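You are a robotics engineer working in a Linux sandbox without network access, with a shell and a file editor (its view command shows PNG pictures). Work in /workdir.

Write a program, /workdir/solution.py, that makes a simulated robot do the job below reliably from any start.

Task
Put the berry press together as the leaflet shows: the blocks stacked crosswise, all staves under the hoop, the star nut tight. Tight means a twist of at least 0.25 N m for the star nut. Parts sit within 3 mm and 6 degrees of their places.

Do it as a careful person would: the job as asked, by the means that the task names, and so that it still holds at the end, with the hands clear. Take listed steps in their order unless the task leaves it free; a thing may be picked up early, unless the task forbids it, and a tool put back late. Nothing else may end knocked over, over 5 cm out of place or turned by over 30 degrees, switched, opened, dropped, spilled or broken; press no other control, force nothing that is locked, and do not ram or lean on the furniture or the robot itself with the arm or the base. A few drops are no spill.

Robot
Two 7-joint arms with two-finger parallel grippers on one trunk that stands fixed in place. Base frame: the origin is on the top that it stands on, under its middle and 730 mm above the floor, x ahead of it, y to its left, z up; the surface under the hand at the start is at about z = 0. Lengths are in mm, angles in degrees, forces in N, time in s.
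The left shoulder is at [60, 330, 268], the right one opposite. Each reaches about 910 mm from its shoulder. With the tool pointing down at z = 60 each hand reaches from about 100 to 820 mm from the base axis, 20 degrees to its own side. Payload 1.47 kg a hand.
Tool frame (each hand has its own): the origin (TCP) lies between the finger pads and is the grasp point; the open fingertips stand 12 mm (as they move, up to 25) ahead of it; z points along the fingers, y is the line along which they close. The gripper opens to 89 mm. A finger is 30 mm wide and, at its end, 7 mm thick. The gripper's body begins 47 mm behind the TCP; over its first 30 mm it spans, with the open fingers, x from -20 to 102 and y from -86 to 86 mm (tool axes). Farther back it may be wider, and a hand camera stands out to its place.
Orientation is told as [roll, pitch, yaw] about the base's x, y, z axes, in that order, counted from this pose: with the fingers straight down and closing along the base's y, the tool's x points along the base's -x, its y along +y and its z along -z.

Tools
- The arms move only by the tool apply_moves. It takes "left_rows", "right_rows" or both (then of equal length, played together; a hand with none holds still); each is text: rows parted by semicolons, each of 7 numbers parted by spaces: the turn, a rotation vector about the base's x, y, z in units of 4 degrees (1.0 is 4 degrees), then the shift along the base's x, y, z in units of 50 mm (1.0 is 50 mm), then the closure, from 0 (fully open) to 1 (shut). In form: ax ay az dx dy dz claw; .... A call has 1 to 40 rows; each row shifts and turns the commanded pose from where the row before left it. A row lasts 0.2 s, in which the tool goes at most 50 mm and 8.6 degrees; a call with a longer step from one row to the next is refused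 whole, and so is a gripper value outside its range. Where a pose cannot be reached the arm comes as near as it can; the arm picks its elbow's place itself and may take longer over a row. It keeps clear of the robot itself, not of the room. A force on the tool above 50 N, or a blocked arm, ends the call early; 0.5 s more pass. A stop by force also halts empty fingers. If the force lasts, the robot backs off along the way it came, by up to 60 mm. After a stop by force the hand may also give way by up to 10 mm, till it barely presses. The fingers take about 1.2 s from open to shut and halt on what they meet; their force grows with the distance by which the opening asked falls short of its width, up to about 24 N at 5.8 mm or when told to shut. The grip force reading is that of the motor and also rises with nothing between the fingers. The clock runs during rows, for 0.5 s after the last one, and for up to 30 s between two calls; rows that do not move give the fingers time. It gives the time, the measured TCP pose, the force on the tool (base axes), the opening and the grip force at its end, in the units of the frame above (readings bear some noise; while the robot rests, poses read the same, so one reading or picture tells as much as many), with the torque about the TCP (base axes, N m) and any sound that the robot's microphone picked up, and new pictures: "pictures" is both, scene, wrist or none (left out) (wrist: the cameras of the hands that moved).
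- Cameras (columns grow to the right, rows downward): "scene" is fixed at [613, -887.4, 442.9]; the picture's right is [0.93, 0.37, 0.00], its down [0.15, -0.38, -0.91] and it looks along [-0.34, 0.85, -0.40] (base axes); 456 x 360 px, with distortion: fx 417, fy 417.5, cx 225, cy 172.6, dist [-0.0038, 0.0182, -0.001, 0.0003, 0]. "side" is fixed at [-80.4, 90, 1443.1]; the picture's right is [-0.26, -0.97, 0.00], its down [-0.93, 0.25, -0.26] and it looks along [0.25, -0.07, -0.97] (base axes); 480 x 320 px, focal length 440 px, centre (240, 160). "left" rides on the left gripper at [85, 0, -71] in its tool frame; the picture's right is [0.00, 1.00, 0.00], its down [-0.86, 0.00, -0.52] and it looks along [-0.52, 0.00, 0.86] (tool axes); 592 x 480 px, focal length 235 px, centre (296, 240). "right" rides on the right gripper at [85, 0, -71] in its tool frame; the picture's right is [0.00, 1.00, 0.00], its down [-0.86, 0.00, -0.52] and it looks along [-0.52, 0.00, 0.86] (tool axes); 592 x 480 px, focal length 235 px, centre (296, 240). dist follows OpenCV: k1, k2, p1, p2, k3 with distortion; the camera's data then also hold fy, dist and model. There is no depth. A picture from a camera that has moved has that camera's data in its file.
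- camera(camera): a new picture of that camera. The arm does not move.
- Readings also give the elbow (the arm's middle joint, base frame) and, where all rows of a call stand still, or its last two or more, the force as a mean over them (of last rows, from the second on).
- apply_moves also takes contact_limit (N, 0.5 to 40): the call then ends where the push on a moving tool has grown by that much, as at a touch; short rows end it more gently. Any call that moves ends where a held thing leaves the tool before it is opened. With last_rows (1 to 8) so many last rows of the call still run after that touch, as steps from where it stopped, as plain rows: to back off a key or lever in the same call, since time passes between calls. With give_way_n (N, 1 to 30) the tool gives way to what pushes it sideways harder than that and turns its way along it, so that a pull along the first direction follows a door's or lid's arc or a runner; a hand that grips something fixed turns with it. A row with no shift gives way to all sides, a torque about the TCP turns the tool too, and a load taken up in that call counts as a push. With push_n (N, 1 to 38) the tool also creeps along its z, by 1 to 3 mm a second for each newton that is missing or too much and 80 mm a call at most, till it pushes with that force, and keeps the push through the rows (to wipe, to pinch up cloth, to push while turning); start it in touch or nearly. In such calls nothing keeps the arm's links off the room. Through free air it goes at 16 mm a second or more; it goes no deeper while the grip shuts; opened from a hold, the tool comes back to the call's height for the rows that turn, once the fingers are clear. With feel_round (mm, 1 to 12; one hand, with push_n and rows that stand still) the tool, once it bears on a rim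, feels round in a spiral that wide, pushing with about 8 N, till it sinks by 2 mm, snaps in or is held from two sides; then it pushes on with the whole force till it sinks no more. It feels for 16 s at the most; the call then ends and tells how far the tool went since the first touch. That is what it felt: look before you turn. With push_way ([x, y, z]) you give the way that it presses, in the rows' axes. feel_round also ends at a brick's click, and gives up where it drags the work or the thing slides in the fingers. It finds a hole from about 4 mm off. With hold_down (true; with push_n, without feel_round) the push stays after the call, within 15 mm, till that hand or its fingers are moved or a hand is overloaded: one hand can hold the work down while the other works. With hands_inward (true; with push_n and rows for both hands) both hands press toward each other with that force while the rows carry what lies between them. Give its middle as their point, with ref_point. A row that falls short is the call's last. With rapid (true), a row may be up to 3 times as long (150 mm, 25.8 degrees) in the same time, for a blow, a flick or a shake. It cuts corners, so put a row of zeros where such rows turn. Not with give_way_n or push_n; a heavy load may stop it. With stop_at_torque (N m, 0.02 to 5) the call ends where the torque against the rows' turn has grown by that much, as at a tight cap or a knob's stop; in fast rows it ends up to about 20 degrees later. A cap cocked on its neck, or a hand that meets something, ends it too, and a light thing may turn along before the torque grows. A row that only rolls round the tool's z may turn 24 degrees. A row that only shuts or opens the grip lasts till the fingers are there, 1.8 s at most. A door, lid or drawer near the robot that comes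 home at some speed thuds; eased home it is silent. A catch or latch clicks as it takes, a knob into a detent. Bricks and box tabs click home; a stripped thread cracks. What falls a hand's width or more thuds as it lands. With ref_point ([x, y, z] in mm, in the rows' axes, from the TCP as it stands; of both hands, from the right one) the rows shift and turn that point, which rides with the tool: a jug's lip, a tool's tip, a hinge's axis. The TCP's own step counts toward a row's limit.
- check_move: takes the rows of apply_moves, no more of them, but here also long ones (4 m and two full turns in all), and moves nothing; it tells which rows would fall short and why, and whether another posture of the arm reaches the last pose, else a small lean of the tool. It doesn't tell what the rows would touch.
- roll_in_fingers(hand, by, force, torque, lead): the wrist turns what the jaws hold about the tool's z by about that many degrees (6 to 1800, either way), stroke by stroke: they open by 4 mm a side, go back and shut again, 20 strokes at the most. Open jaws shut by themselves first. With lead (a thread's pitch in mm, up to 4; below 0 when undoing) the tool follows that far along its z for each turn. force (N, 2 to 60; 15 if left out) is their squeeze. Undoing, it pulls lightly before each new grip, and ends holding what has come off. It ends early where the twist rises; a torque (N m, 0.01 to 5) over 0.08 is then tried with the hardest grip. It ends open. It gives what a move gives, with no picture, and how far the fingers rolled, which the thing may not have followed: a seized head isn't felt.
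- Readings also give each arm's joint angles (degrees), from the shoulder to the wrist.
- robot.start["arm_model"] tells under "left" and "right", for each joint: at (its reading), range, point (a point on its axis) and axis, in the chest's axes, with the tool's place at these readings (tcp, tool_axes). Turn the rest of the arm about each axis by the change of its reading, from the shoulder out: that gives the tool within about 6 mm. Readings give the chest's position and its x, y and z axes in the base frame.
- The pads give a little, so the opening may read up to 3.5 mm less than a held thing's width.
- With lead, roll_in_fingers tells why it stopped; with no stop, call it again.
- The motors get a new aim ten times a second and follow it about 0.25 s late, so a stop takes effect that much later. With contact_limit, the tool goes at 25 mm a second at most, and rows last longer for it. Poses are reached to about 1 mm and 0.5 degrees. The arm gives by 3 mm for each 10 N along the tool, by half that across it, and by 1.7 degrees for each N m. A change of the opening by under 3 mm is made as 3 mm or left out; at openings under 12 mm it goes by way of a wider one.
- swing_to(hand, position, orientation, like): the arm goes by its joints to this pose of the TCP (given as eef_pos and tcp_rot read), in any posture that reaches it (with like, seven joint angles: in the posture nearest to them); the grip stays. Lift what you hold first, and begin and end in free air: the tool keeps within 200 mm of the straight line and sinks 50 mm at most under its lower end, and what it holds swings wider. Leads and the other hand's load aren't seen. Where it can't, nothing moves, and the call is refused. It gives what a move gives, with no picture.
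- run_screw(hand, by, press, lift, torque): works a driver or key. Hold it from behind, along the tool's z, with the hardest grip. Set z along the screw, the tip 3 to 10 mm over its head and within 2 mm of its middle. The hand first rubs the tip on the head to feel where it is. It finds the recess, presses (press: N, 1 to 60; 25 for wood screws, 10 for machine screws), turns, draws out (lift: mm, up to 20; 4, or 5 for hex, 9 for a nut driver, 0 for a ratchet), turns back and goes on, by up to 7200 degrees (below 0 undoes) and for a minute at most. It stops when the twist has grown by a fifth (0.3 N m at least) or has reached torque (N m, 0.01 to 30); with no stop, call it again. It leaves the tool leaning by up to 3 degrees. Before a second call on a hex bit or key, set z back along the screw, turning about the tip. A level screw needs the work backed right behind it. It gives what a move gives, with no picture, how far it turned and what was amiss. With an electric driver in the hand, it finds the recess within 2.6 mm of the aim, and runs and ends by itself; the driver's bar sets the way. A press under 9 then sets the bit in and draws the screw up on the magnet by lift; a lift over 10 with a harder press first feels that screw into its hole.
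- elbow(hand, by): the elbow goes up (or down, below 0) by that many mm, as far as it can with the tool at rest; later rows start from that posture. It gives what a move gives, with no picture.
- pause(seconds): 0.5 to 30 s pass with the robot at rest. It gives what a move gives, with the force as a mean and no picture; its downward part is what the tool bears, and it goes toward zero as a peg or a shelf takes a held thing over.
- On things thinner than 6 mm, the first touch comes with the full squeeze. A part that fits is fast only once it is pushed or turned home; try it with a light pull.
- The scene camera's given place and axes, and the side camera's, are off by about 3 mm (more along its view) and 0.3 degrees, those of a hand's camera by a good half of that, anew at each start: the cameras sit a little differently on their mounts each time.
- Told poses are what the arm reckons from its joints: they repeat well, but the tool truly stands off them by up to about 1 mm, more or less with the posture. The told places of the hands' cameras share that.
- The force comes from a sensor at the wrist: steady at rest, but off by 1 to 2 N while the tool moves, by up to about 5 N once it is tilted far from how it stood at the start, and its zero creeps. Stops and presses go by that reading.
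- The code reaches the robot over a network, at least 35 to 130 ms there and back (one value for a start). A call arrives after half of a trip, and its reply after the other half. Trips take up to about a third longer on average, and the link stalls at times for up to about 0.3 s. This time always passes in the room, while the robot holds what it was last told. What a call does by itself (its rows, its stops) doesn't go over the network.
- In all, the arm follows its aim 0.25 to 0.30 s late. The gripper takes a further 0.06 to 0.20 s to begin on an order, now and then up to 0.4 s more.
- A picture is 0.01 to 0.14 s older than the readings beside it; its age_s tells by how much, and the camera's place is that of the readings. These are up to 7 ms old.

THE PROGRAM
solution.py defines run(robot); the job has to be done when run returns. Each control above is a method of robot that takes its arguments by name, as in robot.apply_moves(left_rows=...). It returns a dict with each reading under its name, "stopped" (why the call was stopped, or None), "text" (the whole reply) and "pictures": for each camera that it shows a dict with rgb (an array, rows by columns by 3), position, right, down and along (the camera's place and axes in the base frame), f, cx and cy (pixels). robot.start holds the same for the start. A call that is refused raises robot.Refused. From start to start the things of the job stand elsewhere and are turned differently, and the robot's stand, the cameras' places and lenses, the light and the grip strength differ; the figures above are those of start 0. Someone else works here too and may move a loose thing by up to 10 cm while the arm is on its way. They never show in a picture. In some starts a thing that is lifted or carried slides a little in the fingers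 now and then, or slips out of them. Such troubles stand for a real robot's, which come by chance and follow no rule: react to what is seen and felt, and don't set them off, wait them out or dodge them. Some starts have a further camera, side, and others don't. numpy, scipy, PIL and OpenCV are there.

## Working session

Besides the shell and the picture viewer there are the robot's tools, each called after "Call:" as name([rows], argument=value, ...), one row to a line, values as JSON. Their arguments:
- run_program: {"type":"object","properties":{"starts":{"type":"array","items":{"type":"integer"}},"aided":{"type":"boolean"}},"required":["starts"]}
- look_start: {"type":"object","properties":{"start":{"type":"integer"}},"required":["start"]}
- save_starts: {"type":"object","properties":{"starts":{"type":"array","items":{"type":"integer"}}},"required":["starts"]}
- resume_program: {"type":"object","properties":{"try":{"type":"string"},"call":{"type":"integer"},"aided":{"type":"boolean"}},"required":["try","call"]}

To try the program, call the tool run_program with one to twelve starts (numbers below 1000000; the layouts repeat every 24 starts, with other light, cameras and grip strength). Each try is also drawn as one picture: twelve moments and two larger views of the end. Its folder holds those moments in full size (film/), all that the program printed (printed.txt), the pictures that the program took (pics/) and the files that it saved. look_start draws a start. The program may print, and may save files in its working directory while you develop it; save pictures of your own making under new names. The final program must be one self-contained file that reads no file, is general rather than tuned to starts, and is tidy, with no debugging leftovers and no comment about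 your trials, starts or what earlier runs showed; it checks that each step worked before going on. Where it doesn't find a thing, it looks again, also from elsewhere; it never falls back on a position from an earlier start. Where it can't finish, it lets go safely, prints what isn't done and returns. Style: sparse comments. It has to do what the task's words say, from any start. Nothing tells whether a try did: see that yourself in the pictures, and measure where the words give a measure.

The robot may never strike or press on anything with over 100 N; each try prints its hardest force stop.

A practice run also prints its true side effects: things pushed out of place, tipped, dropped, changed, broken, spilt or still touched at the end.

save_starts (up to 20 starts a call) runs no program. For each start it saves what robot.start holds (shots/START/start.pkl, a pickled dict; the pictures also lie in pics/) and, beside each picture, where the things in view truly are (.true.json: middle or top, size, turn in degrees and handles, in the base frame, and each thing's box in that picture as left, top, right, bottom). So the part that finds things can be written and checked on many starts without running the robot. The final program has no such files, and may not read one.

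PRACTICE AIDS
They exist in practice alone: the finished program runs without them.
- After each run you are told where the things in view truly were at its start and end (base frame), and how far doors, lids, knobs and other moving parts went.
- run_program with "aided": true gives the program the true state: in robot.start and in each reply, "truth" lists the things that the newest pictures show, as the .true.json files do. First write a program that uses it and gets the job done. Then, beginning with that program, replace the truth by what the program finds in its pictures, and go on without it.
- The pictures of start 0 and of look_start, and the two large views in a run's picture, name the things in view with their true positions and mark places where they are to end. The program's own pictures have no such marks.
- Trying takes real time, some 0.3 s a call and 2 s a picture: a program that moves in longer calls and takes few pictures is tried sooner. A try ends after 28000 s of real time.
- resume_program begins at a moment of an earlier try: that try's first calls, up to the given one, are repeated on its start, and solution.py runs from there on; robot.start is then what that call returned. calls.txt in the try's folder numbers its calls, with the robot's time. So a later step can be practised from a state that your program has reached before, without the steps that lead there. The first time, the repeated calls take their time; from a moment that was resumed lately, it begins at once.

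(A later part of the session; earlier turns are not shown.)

View /workdir/v/a.png

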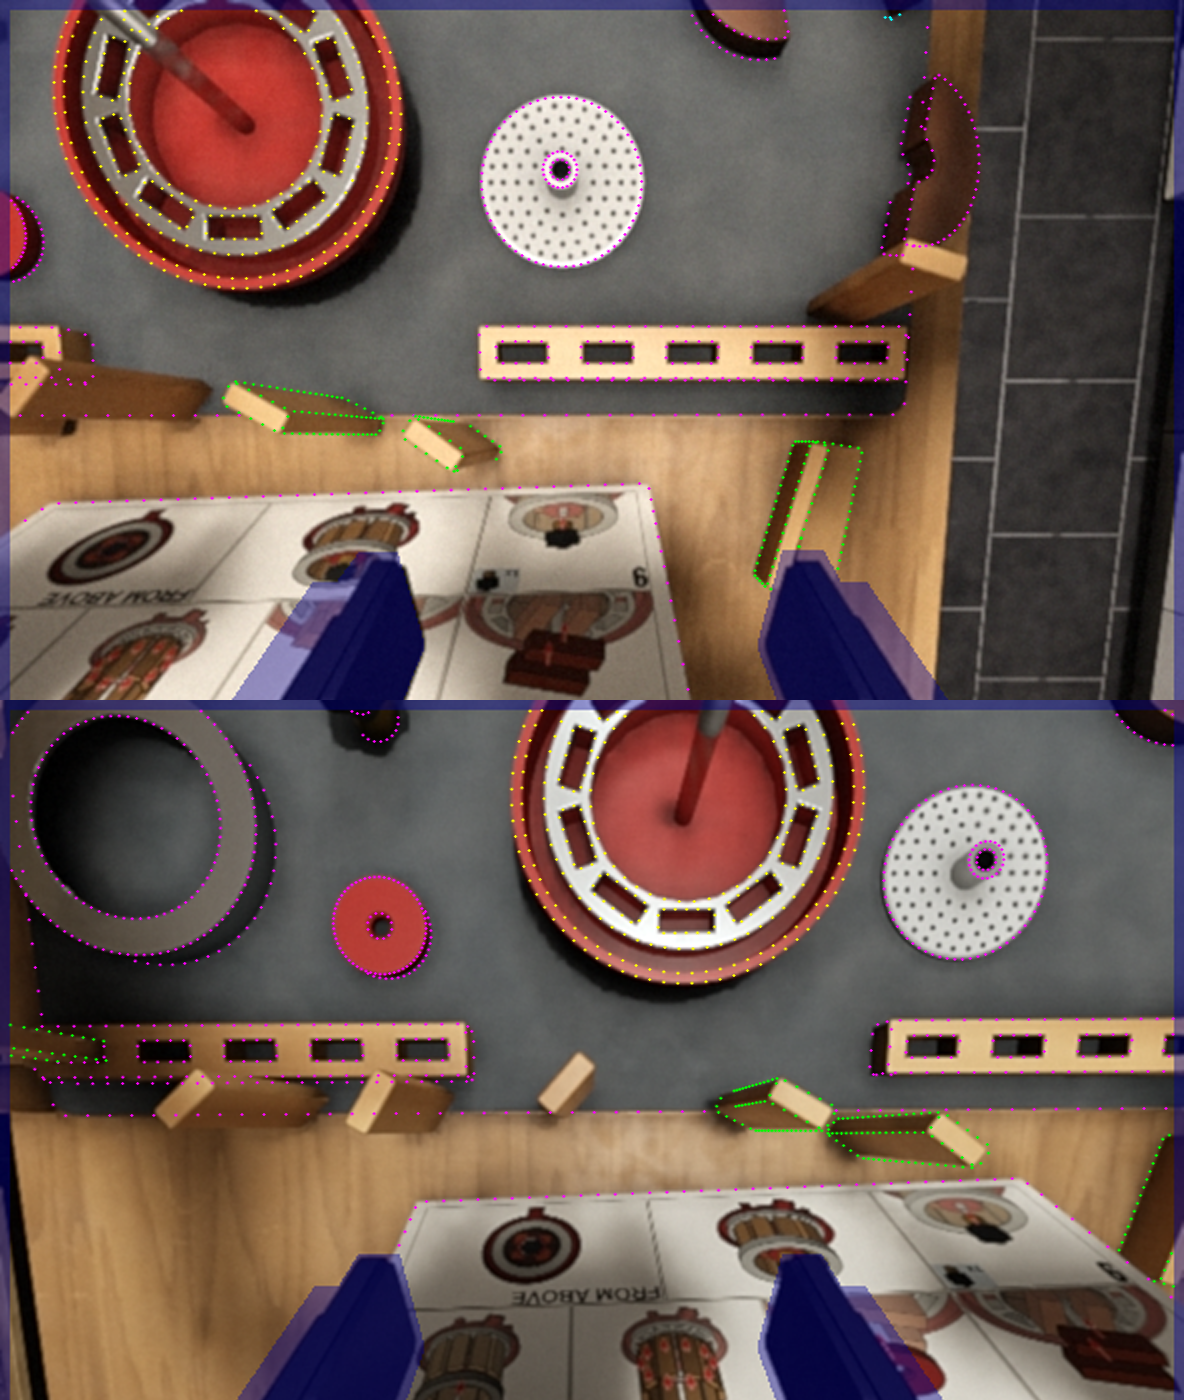

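```bash
cd /workdir && ls && cat dev.py && wc -l src/*.py && cat src/a_base.py src/b_arm.py
```

```text
__pycache__
_built.py
bundle.npy
crop.py
data
dev.py
kin0.py
lib0.py
m1.py
m2.py
m3.py
m4.py
m5.py
meas.py
mont.py
offs.pkl
par.sh
pics
runs
shots
solution.py
src
start0
t_find.py
truth.py
v
vt.py
xp.py
import sys,glob,pickle,types,time
import numpy as np, cv2
np.set_printoptions(precision=2,suppress=True,linewidth=170)
def build():
    return '\n\n'.join(open(f).read() for f in sorted(glob.glob('/workdir/src/*.py')))
def load():
    m=types.ModuleType('sol'); src=build(); open('/workdir/_built.py','w').write(src); exec(compile(src,'/workdir/_built.py','exec'),m.__dict__); sys.modules['sol']=m; return m
OFF={6:(0,100),8:(0,100),9:(-50,150),10:(-50,50),13:(0,50),15:(0,100),19:(0,100),21:(0,100),23:(-50,150)}
def off(i): return np.array([*OFF.get(i%24,(0,0)),0.])
def data(i): return pickle.load(open(f'/workdir/data/{i}.pkl','rb'))
   98 src/a_base.py
  113 src/b_arm.py
  161 src/c_shapes.py
  251 src/d_vision.py
  204 src/e_search.py
  827 total
"""Assembles the berry press as its leaflet shows, guided by the hand cameras and the wrist force."""
import functools
import itertools

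import cv2
import numpy as np
from scipy.spatial.transform import Rotation

HANDS = ('left', 'right')
EX, EY, EZ = np.eye(3)
DOWN = np.diag([-1.0, 1.0, -1.0])


class Trouble(Exception):
    """A step did not work out."""


# ---------------------------------------------------------------- geometry

def vec(*values):
    return np.array(values, float)


def norm(v):
    return np.linalg.norm(v, axis=-1)


def unit(v):
    return v / (norm(v)[..., None] + 1e-12)


def turn(axis, degrees):
    return Rotation.from_rotvec(unit(np.asarray(axis, float)) * np.radians(degrees)).as_matrix()


def rotvec(R):
    return Rotation.from_matrix(R).as_rotvec(degrees=True)


def from_rotvec(degrees):
    return Rotation.from_rotvec(degrees, degrees=True).as_matrix()


def angle(a, b):
    return np.degrees(np.arccos(np.clip(unit(a) @ unit(b), -1, 1)))


def heading(v):
    return np.degrees(np.arctan2(v[1], v[0]))


def polar(radius, degrees, z=0.0):
    a = np.radians(degrees)
    return np.stack(np.broadcast_arrays(radius * np.cos(a), radius * np.sin(a), z), -1)


class Pose:
    def __init__(self, t=(0, 0, 0), R=np.eye(3)):
        self.t = np.array(t, float)
        self.R = np.array(R, float)

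    def __call__(self, points):
        return np.asarray(points, float) @ self.R.T + self.t

    def __matmul__(self, other):
        return Pose(self(other.t), self.R @ other.R)

    def local(self, points):
        return (np.asarray(points, float) - self.t) @ self.R

    def inv(self):
        return Pose(-self.t @ self.R, self.R.T)

    def shifted(self, by):
        return Pose(self.t + by, self.R)

    def turned(self, R, about):
        return Pose(about + R @ (self.t - about), R @ self.R)

    def toward(self, other, share):
        step = from_rotvec(rotvec(other.R @ self.R.T) * share)
        return Pose(self.t + (other.t - self.t) * share, step @ self.R)

    def gap(self, other):
        return norm(other.t - self.t), norm(rotvec(other.R @ self.R.T))


def flat(x, y, z, yaw=0.0):
    return Pose((x, y, z), turn(EZ, yaw))


def hand_down(yaw, pitch=0.0):
    return turn(EZ, yaw) @ turn(EY, pitch) @ DOWN


def box_distance(points, half):
    d = np.abs(points) - half
    return norm(np.maximum(d, 0)) + np.minimum(d.max(-1), 0)
# ---------------------------------------------------------------- arms

FULL_OPENING = 89.0


def reach(opening):
    """How far the fingertips stand ahead of the TCP."""
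    return np.sqrt(55.0 ** 2 - (opening / 2 - 9) ** 2) - 30


def hand_at(tip, R, opening):
    return Pose(tip - R[:, 2] * reach(opening), R)


class Chain:
    """Kinematics of one arm, for many postures at once."""

    def __init__(self, start, name):
        model = start['arm_model'][name]
        chest = Pose(start['chest position'], np.transpose(start['chest axes']))
        self.home = vec(*model['at'])
        self.limits = np.array(model['range'], float)
        self.points = chest(model['point'])
        self.axes = unit(np.array(model['axis'], float) @ chest.R.T)
        self.skew = np.cross(np.eye(3), self.axes[:, None, :])
        self.tool = Pose(chest(model['tcp']), Rotation.from_matrix(chest.R @ np.transpose(model['tool_axes'])).as_matrix())

    def forward(self, joints):
        a = np.radians(joints - self.home)[..., None, None]
        turns = np.eye(3) + np.sin(a) * self.skew + (1 - np.cos(a)) * (self.skew @ self.skew)
        R, t = np.tile(np.eye(3), (len(joints), 1, 1)), np.zeros((len(joints), 3))
        points, axes = np.empty((2, len(joints), 7, 3))
        for i in range(7):
            points[:, i], axes[:, i] = R @ self.points[i] + t, R @ self.axes[i]
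            R = R @ turns[:, i]
            t = points[:, i] - R @ self.points[i]
        return R @ self.tool.t + t, R @ self.tool.R, points, axes

    def solve(self, poses, seed=None):
        """Elbow-up postures for these tool poses, and whether each is reached."""
        goal_t, goal_R = np.array([p.t for p in poses]), np.array([p.R for p in poses])
        if seed is None:
            joints = np.tile(vec(0, -10, 0, 115, 0, 70, 0), (len(poses), 1))
            for i, wanted in ((0, goal_t - 200 * goal_R[:, :, 2] - self.points[0]), (6, goal_R[:, :, 0] + 0.5 * goal_R[:, :, 2])):
                t, R, _, axes = self.forward(joints)
                now = R[:, :, 0] if i else t - self.points[0]
                joints[:, i] += np.sign(axes[:, i, 2]) * (heading(wanted.T) - heading(now.T))
                joints[:, i] = (joints[:, i] + 180) % 360 - 180
        else:
            joints = np.broadcast_to(seed, (len(poses), 7)).astype(float)
        for step in range(40):
            t, R, points, axes = self.forward(joints)
            error = np.c_[(goal_t - t) / 300, np.radians(rotvec(goal_R @ R.transpose(0, 2, 1)))]
            J = np.concatenate([np.cross(axes, t[:, None] - points) / 300, axes], 2)
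            inverse = J @ np.linalg.inv(J.transpose(0, 2, 1) @ J + 3e-4 * np.eye(6))
            change = np.degrees(inverse @ error[..., None])
            if seed is None and step < 25:
                wish = -joints * vec(0, 0, 0.5, 0, 0.1, 0, 0)
                change += (np.eye(7) - inverse @ J.transpose(0, 2, 1)) @ wish[..., None]
            size = np.abs(change).max(1)
            joints += change[..., 0] * np.minimum(1, 20 / (size + 1e-9))
            joints = np.clip(joints, self.limits[:, 0] + 4, self.limits[:, 1] - 4)
            if size.max() < 0.02:
                break
        return joints, norm(error) < 0.004


class Arm:
    def __init__(self, robot, name):
        self.robot, self.name = robot, name
        self.chain = Chain(robot.start, name)
        self.claw = 0.0
        self.read(robot.start)

    def read(self, reply):
        def value(key):
            return np.array(reply[f'{self.name}_{key}'], float)

        self.pose = Pose(value('eef_pos'), Rotation.from_euler('xyz', value('tcp_rot'), degrees=True).as_matrix() @ DOWN)
        self.joints, self.opening = value('joint angles'), float(value('opening'))
        self.force, self.torque = value('wrist_force'), value('ft_torque')
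        self.stopped, self.reply = reply['stopped'], reply
        return reply

    def rows(self, path, pace, rest):
        rows, last = [], self.pose
        for goal in path:
            spin, shift = rotvec(goal.R @ last.R.T), goal.t - last.t
            count = int(max(1, np.ceil(norm(shift) / pace), np.ceil(norm(spin) / min(8, 1 + pace / 4))))
            rows += [np.r_[spin / 4, shift / 50] / count] * count
            last = goal
        return [' '.join(f'{v:.5f}' for v in (*row, self.claw)) for row in rows + [np.zeros(6)] * rest]

    def move(self, *path, pace=30.0, rest=0, **options):
        """Goes straight through these poses; true if nothing stopped the arm."""
        rows = self.rows(path, pace, rest)
        for first in range(0, len(rows), 40):
            self.read(self.robot.apply_moves(**{f'{self.name}_rows': ';'.join(rows[first:first + 40])}, **options))
            if self.stopped:
                return False
        return True

    def shift(self, by, **options):
        return self.move(self.pose.shifted(by), **options)

    def grip(self, opening):
        self.claw = float(np.clip(1 - opening / FULL_OPENING, 0, 1))
        self.move(rest=1)

    def swing(self, pose, joints):
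        angles = Rotation.from_matrix(pose.R @ DOWN).as_euler('xyz', degrees=True)
        self.read(self.robot.swing_to(hand=self.name, position=pose.t.tolist(), orientation=angles.tolist(), like=joints.tolist()))
        return not self.stopped
```

```bash
cd /workdir && cat src/c_shapes.py src/d_vision.py
```

```text
# ---------------------------------------------------------------- shapes

MAT = 8.0
SLOT_RADIUS, SLOT_FLOOR, RING_TOP, SPINDLE_TOP = 64.0, 28.2, 43.0, 125.3


class Shape:
    """A thing's edges (to see it), skin points (to keep clear of it) and inner boxes (which hide others)."""

    def __init__(self, name, count=1):
        self.name, self.count = name, count
        self.points, self.tangents, self.skin = np.empty((3, 0, 3))
        self.faces, self.solids = np.empty((2, 0, 2, 3))

    def line(self, start, end, faces, step):
        count = max(1, round(norm(end - start) / step))
        self.points = np.r_[self.points, start + np.outer((np.arange(count) + 0.5) / count, end - start)]
        self.tangents = np.r_[self.tangents, [unit(end - start)] * count]
        self.faces = np.r_[self.faces, [faces] * count]

    def outline(self, corners, z, step=6.0, up=EZ, closed=True):
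        """A level edge that runs with the material on its left."""
        corners = corners + z * EZ
        for a, b in list(zip(corners, np.roll(corners, -1, 0)))[:None if closed else -1]:
            outward = unit(np.cross(b - a, EZ))
            self.line(a, b, (up, outward), step)
        return self

    def pad(self, corners, low, high, step=4.0):
        """Skin on the walls and the top of a convex prism."""
        middle = corners.mean(0)
        rim = np.concatenate([np.linspace(a, b, int(norm(b - a) / step) + 1, endpoint=False)
                              for a, b in zip(corners, np.roll(corners, -1, 0))])
        walls = [rim + z * EZ for z in np.linspace(low, high, int((high - low) / step / 1.5) + 2)]
        rings = np.linspace(0, 1, int(norm(rim - middle).min() / step / 2) + 1, endpoint=False)
        top = [middle + share * (rim[::2] - middle) + high * EZ for share in rings]
        self.skin = np.concatenate([self.skin, *walls, *top])
        return self

    def solid(self, half_x, half_y, low, high, y=0.0):
        self.solids = np.r_[self.solids, [[(0, y, (low + high) / 2), (half_x, half_y, (high - low) / 2)]]]
        return self

    def middle(self):
        return (self.skin.min(0) + self.skin.max(0)) / 2

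    def radius(self):
        return norm(self.skin - self.middle).max()

    def core(self):
        """Points a little under the skin."""
        inside = self.middle + np.clip(self.skin - self.middle, -self.inset, self.inset)
        return inside[::1 + len(inside) // 300]

    def inset(self):
        return np.maximum(np.ptp(self.skin, axis=0) / 2 - 3, 0)

    def box(self, size, step=7.0, skin_step=4.0):
        self.half = x, y, z = vec(*size) / 2
        corners = oblong(x, y)
        self.outline(corners, z, step).outline(corners, -z, step, up=-EZ)
        for corner in corners:
            self.line(corner - z * EZ, corner + z * EZ, np.diag(np.sign(corner))[:2], step)
        return self.pad(corners, -z, z, skin_step).solid(x, y, -z, z)


def oblong(x, y):
    return vec((x, y, 0), (-x, y, 0), (-x, -y, 0), (x, -y, 0))


def circle(radius, first=0.0, last=360.0, step=5.0):
    count = max(12, int(np.radians(abs(last - first)) * radius / step))
    return polar(radius, np.linspace(first, last, count, endpoint=abs(last - first) < 360))


def make_press():
    press = Shape('base')
    press.outline(circle(79.1, step=8), RING_TOP, 8).outline(polar(54.2, np.arange(360, 0, -18)), RING_TOP, 9)
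    for k in range(10):
        slot = flat(0, 0, 0, 36 * k)(oblong(6.35, 15.9)[::-1] + SLOT_RADIUS * EX)
        press.outline(slot, RING_TOP, 7)
    press.outline(circle(97.2, -168, 168, 8), 41.2, 8, closed=False)
    press.outline(circle(91.7, 168, -168, 8), 41.2, 8, closed=False)
    for side in (-1, 1):
        wall = oblong(12, 2) + vec(-109, 15.5 * side, 0)
        press.outline(wall, 41.2, 4).pad(wall, 25, 42)
    press.outline(circle(4.8), SPINDLE_TOP).pad(circle(5), 40, SPINDLE_TOP).pad(circle(97), 10, RING_TOP)
    return press.solid(68, 68, 15, SLOT_FLOOR)


def make_plate():
    arc = circle(50.7, 1, 179)
    notch = vec((-14.9, 0.7, 0), (-5.7, 12.15, 0), (5.7, 12.15, 0), (14.9, 0.7, 0))
    outline = np.r_[arc, notch]
    return Shape('half plate', 2).outline(outline, 16).outline(outline, 0, 7, up=-EZ).pad(arc, 0, 16).solid(32, 12, 0, 16, 25)


def make_nut():
    angles = np.arange(0, 360, 7.5)
    lobes = polar(22.9 + 1.83 * np.cos(np.radians(6 * angles)), angles)
    nut = Shape('star nut').outline(lobes, 46).outline(lobes, 30.5, up=-EZ).outline(circle(13, step=4), 0, up=-EZ)
    return nut.pad(lobes, 28, 47).pad(circle(13), 0, 28).solid(15, 15, 28, 47)


def make_rack():
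    rack = Shape('rack', 2).box((270, 32, 20), 10)
    for k in range(-2, 3):
        rack.outline(oblong(16.5, 6.7)[::-1] + 54 * k * EX, 10, 8)
    return rack


PRESS, PLATE, NUT, RACK = make_press(), make_plate(), make_nut(), make_rack()
STRAINER = Shape('strainer').outline(circle(52), 3).outline(circle(10.6, step=3), 19).outline(circle(6.1)[::-1], 19)
STRAINER.pad(circle(52), 0, 3).pad(circle(10.6), 3, 19).solid(36, 36, 0, 3)
DISC = Shape('thrust disc').outline(circle(29, step=3), 10).outline(circle(29, step=4), 0, up=-EZ)
DISC.outline(circle(8)[::-1], 10).pad(circle(29), 0, 10).solid(20, 20, 0, 10)
HOOP = Shape('hoop').outline(circle(77.6), 18).outline(circle(56.5)[::-1], 18).outline(circle(77.6, step=8), 0, 8, up=-EZ)
HOOP.skin = np.concatenate([circle(r) + z * EZ for r, z in ((77.6, 0), (77.6, 9), (77.6, 18), (67, 18), (56.5, 18))])
BLOCK = Shape('block', 4).box((74, 22, 26), 6)
STAVE = Shape('stave', 10).box((31, 12, 100), 6)
BOARD = Shape('leaflet').box((420, 305, 4), 12, 10).solid(210, 150, -80, 1)
BOARD_SLOPE = 60.0
UNDERLAY = Shape('mat').outline(oblong(163.5, 419), MAT, 15)


class Thing:
    def __init__(self, shape, pose, score=0.0):
        self.shape, self.pose, self.score = shape, pose, score

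    @property
    def skin(self):
        return self.pose(self.shape.skin)

    @property
    def middle(self):
        return self.pose(self.shape.middle)


def hand_boxes(opening):
    """Middles and half sizes of the boxes that enclose the gripper; the first four are the fingers."""
    gap, tip = opening / 2, reach(opening)
    spans = [((-15, side * gap, tip - back), (15, side * (gap + thick), tip - front))
             for front, back, thick in ((0, 10, 7), (10, 40, 12)) for side in (-1, 1)]
    spans += [((-15, side * min(gap, 20), -60), (15, side * (gap + thick), tip - front))
              for front, thick in ((40, 24), (55, 41)) for side in (-1, 1)]
    spans += [((-20, -53, -72), (26, 53, -47)), ((-28, -53, -85), (30, 53, -72)), ((-38, -53, -160), (38, 53, -85)),
              ((-58, -18, -115), (-35, 18, -80)), ((70, -15, -98), (104, 15, -60)), ((35, -8, -125), (85, 8, -85))]
    spans = np.array(spans, float)
    return spans.mean(1), np.abs(spans[:, 1] - spans[:, 0]) / 2


CORNERS = np.array(list(itertools.product((-1, 1), repeat=3)), float)


def hand_corners(opening):
    middles, halves = hand_boxes(opening)
    return middles[:, None] + halves[:, None] * CORNERS
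# ---------------------------------------------------------------- vision

BINS = 12
NOISE = 4.0


class Mount:
    """How a hand camera sits, against the place that is told for it."""

    SPREAD = vec(1.5, 1.5, 2.5, 0.2, 0.2, 0.2)

    def __init__(self):
        self.error = np.zeros(6)

    @property
    def pose(self):
        return Pose(self.error[:3], from_rotvec(self.error[3:]))


class View:
    def __init__(self, picture, mount, tool, opening):
        self.told = Pose(picture['position'], np.c_[picture['right'], picture['down'], picture['along']])
        self.f, self.centre = picture['f'], vec(picture['cx'], picture['cy']) - 0.5
        self.mount, self.tool = mount, tool
        self.rgb = np.ascontiguousarray(picture['rgb'])
        self.free = self.past_gripper(opening)

    @property
    def pose(self):
        return self.told @ self.mount.pose

    def project(self, points):
        p = self.pose.local(points)
        return self.centre + self.f * p[..., :2] / np.maximum(p[..., 2:], 1)

    def rays(self, pixels):
        return np.c_[(pixels - self.centre) / self.f, np.ones(len(pixels))] @ self.pose.R.T

    def past_gripper(self, opening):
        free = np.zeros(self.rgb.shape[:2], np.uint8)
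        free[3:-3, 3:-3] = 1
        for corners in hand_corners(opening)[:10]:
            hull = cv2.convexHull(self.project(self.tool(corners)).round().astype(np.int32))
            cv2.fillConvexPoly(free, hull, 0)
        return cv2.erode(free, np.ones((5, 5), np.uint8)).astype(bool)

    def image(self):
        return cv2.GaussianBlur(self.rgb.astype(np.float32), (0, 0), 0.6)

    def edges(self):
        """For each direction, how much an edge is at or near each pixel."""
        image = cv2.GaussianBlur(self.image, (0, 0), 0.6)
        gx, gy = (cv2.Scharr(image, cv2.CV_32F, k, 1 - k, scale=1 / 32) for k in (1, 0))
        xx, yy, xy = (cv2.GaussianBlur(v[..., 0] + v[..., 1] + v[..., 2], (0, 0), 0.6) for v in (gx * gx, gy * gy, gx * gy))
        across, power = np.arctan2(2 * xy, xx - yy) / 2, np.hypot(2 * xy, xx - yy)
        v, u = np.indices(power.shape, np.float32)
        du, dv = np.cos(across), np.sin(across)
        ridge = power / (power + NOISE ** 2)
        for side in (-1, 1):
            ridge *= power >= cv2.remap(power, u + side * du, v + side * dv, cv2.INTER_LINEAR)
        ridge, across = (255 * ridge).astype(np.uint8), (np.degrees(across) % 180).astype(np.uint8)
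        maps = []
        for k in range(BINS):
            agreement = 255 * np.sin(np.radians(np.arange(256) + 0.5) - k * np.pi / BINS) ** 16
            thin = cv2.multiply(ridge, cv2.LUT(across, agreement.astype(np.uint8)), scale=1 / 255)
            for share in (0.95, 0.7, 0.5):
                thin = np.maximum(thin, cv2.convertScaleAbs(cv2.dilate(thin, np.ones((3, 3), np.uint8)), alpha=share))
            maps.append(thin)
        return np.array(maps)

    def segments(self):
        """Straight edges, each as the rays through its two ends."""
        found = [cv2.createLineSegmentDetector(quant=1.2).detect(self.rgb[..., k].copy())[0] for k in (0, 1)]
        ends = np.concatenate([f.reshape(-1, 2, 2) for f in found if f is not None] + [np.empty((0, 2, 2))])
        u, v = ends.mean(1).astype(int).T
        ends = ends[(norm(ends[:, 0] - ends[:, 1]) > 18) & self.free[v, u]]
        twin = np.triu(np.abs(ends[:, None] - ends).max((2, 3)) < 2.5, 1).any(0)
        return self.rays(ends[~twin].reshape(-1, 2)).reshape(-1, 2, 3)


def support(views, points, tangents, faces=None):
    """Edge evidence for these edge elements, summed over the views, and the number of views that show each."""
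    total, seen = np.zeros((2, len(points)), np.float32)
    points, tangents = points.astype(np.float32), tangents.astype(np.float32)
    for view in views:
        camera = view.pose
        R, ray = camera.R.astype(np.float32), points - camera.t.astype(np.float32)
        x, y, z = (ray @ R).T
        z = np.maximum(z, 1)
        u, v = x / z * view.f + np.float32(view.centre[0] + 0.5), y / z * view.f + np.float32(view.centre[1] + 0.5)
        rows, columns = view.free.shape
        i = np.flatnonzero((u > 0) & (u < columns) & (v > 0) & (v < rows) & (z < 520))
        i = i[view.free[v[i].astype(int), u[i].astype(int)]]
        if faces is not None:
            i = i[np.einsum('nkj,nj->nk', faces[i], ray[i]).min(1) < 0]
        a, b, c = (tangents[i] @ R).T
        direction = np.arctan2(b - y[i] / z[i] * c, a - x[i] / z[i] * c)
        total[i] += view.edges[np.rint(direction * (BINS / np.pi)).astype(int) % BINS, v[i].astype(int), u[i].astype(int)]
        seen[i] += 1
    return total / 255, seen


def rough_scores(views, shape, t, R, stride=1):
    pick = slice(None, None, stride)
    scores = []
    for k in range(0, len(t), 2000):
        back = R[k:k + 2000].transpose(0, 2, 1).astype(np.float32)
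        points, tangents = shape.points[pick] @ back + t[k:k + 2000, None], shape.tangents[pick] @ back
        faces = shape.faces[pick].reshape(-1, 3).astype(np.float32) @ back
        total, seen = support(views, points.reshape(-1, 3), tangents.reshape(-1, 3), faces.reshape(-1, 2, 3))
        size = points.shape[1]
        scores.append(total.reshape(-1, size).sum(1) / (seen.reshape(-1, size).sum(1) + size / 4))
    return np.concatenate(scores) if scores else np.empty(0)


def hidden(eyes, points, things):
    """Which of the points the things hide from the eye that goes with each."""
    result = np.zeros(len(points), bool)
    for thing in things:
        start, way = thing.pose.local(points), (eyes - points) @ thing.pose.R
        way = np.where(np.abs(way) < 1e-6, 1e-6, way)
        for middle, half in thing.shape.solids:
            a, b = (middle - half - start) / way, (middle + half - start) / way
            near, far = np.minimum(a, b).max(1), np.maximum(a, b).min(1)
            result |= (near < far) & (far > 0.01) & (near < 1)
    return result


class Match:
    """A thing's edge points that the views should show, and the picture edges found next to them."""

    def __init__(self, thing, views, others=()):
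        self.thing, self.views = thing, views
        shape, pose = thing.shape, thing.pose
        points, faces = pose(shape.points), shape.faces @ pose.R.T
        self.cameras = [view.pose for view in views]
        chosen = []
        for k, (view, camera) in enumerate(zip(views, self.cameras)):
            u, v = view.project(points).round().T
            ok = view.free[np.clip(v, 0, view.free.shape[0] - 1).astype(int), np.clip(u, 0, view.free.shape[1] - 1).astype(int)]
            ok &= (np.einsum('nkj,nj->nk', faces, unit(camera.t - points)).max(1) > 0.05) & (norm(camera.t - points) < 600)
            ok &= np.abs(np.sum(unit(camera.t - points) * (shape.tangents @ pose.R.T), 1)) < 0.96
            chosen.append(np.c_[np.full(ok.sum(), k), np.flatnonzero(ok)])
        self.view, self.index = np.concatenate(chosen).T
        eyes = np.array([camera.t for camera in self.cameras])
        near = [o for o in others if o is not thing and norm(o.pose.t - pose.t) < 420]
        clear = ~hidden(eyes[self.view], points[self.index], near)
        self.view, self.index = self.view[clear], self.index[clear]

    def measure(self, span):
        """Seeks the edges up to span pixels off; sets their offsets, weights and pull on the points."""
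        shape, pose = self.thing.shape, self.thing.pose
        R = np.array([camera.R for camera in self.cameras])[self.view]
        f = vec(*(view.f for view in self.views))[self.view, None]
        self.points = pose(shape.points[self.index])
        self.local = p = np.einsum('nj,njk->nk', self.points - np.array([c.t for c in self.cameras])[self.view], R)
        t = np.einsum('nj,njk->nk', shape.tangents[self.index] @ pose.R.T, R)
        xy = p[:, :2] / p[:, 2:]
        along = unit(t[:, :2] - xy * t[:, 2:])
        across = along[:, ::-1] * (-1, 1)
        self.local_pull = np.c_[across, -np.sum(across * xy, 1)] * f / p[:, 2:]
        self.pull = np.einsum('njk,nk->nj', R, self.local_pull)
        steps = np.arange(-int(2 * span) - 4, int(2 * span) + 5) / 2
        spots = f * xy + np.array([view.centre for view in self.views])[self.view]
        grid = spots[:, None, None] + vec(-1.5, 0, 1.5)[:, None, None] * along[:, None, None] + steps[:, None] * across[:, None, None]
        grid = grid.astype(np.float32)
        patch = np.empty((len(p), 3, len(steps), 3), np.float32)
        for k in np.unique(self.view):
            mine = self.view == k
            strip = cv2.remap(self.views[k].image, grid[mine].reshape(mine.sum(), -1, 2), None, cv2.INTER_LINEAR)
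            patch[mine] = strip.reshape(mine.sum(), 3, -1, 3)
        profile = patch.mean(1)
        slope = np.sum(((profile[:, 3:] - profile[:, :-3]) / 1.5) ** 2, 2)
        drift = np.sum(((patch[:, 2] - patch[:, 0]) / 3) ** 2, 2)[:, 2:-3]
        before, peak, after = slope[:, :-2], slope[:, 1:-1], slope[:, 2:]
        offsets = steps[2:-3] + 0.25 + 0.25 * np.clip((after - before) / (2 * peak - before - after + 1e-6), -1, 1)
        quality = peak / (peak + 4 * drift + NOISE ** 2) * ((peak >= before) & (peak > after))
        liking = quality * (peak + 1) ** 0.1 / (1 + (offsets / (0.6 * span)) ** 2)
        best = np.arange(len(p)), liking.argmax(1)
        self.offset, self.quality = offsets[best], quality[best]
        self.weight = self.quality / (1 + (self.offset / (0.4 * span)) ** 2) ** (1 if span > 2.5 else 2)
        self.closeness = (quality / (1 + (offsets / 1.1) ** 4)).max(1)
        return self

    def jacobian(self):
        return np.c_[self.pull, np.radians(np.cross(self.points - self.thing.pose.t, self.pull))]

    @property
    def score(self):
        return self.closeness.sum() / (len(self.closeness) + 15)

    @property
    def coverage(self):
        return len(self.index) / len(self.thing.shape.points)


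ANY = vec(20, 20, 20, 20, 20, 20)
LEVEL = vec(20, 20, 5, 0.01, 0.01, 20)
SLIDING = vec(3, 3, 0.01, 0.01, 0.01, 1)
EDGE_SPREAD = 1.0


def fit(thing, views, others=(), spread=ANY, spans=(6, 6, 4, 4, 3, 2, 2), axes=np.eye(3)):
    """Moves the thing onto its edges, as far as the spread (mm and degrees about the axes) lets it."""
    origin, frame = thing.pose, np.kron(np.eye(2), axes)
    prior = frame @ np.diag(spread ** -2.0) @ frame.T
    for k, span in enumerate(spans):
        if k % 3 == 0:
            match = Match(thing, views, others)
        if len(match.index) < 10:
            break
        J, weight = match.measure(span).jacobian(), match.weight / EDGE_SPREAD ** 2
        moved = np.r_[thing.pose.t - origin.t, rotvec(thing.pose.R @ origin.R.T)]
        step = np.linalg.solve(J.T * weight @ J + prior + 0.02 * np.eye(6), J.T * weight @ match.offset - prior @ moved)
        thing.pose = Pose(thing.pose.t + step[:3], from_rotvec(step[3:]) @ thing.pose.R)
    return rate(thing, views, others)


def rate(thing, views, others=()):
    match = Match(thing, views, others)
    thing.score = match.measure(2).score if len(match.index) else 0.0
    return match


def calibrate(things, views, others, spreads):
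    """Fits the things and the cameras' mounts together."""
    mounts = list({id(view.mount): view.mount for view in views}.values())
    owner = np.array([mounts.index(view.mount) for view in views])
    prior = np.concatenate([Mount.SPREAD] * len(mounts) + spreads) ** -2.0
    for span in (5, 4, 3, 3, 2, 2, 2):
        H, g = np.diag(prior), np.zeros(len(prior))
        g[:6 * len(mounts)] = -prior[:6 * len(mounts)] * np.concatenate([m.error for m in mounts])
        for k, thing in enumerate(things, len(mounts)):
            match = Match(thing, views, others)
            if not len(match.index):
                continue
            J = np.zeros((len(match.index), len(prior)))
            J[:, 6 * k:6 * k + 6] = match.measure(span).jacobian()
            camera = -np.c_[match.local_pull, np.radians(np.cross(match.local, match.local_pull))]
            for m in range(len(mounts)):
                J[:, 6 * m:6 * m + 6] = camera * (owner[match.view] == m)[:, None]
            H += J.T * match.weight @ J
            g += J.T * match.weight @ match.offset
        steps = np.linalg.solve(H, g).reshape(-1, 6)
        for mount, step in zip(mounts, steps):
            mount.error += step
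        for thing, step in zip(things, steps[len(mounts):]):
            thing.pose = Pose(thing.pose.t + step[:3], from_rotvec(step[3:]) @ thing.pose.R)
```

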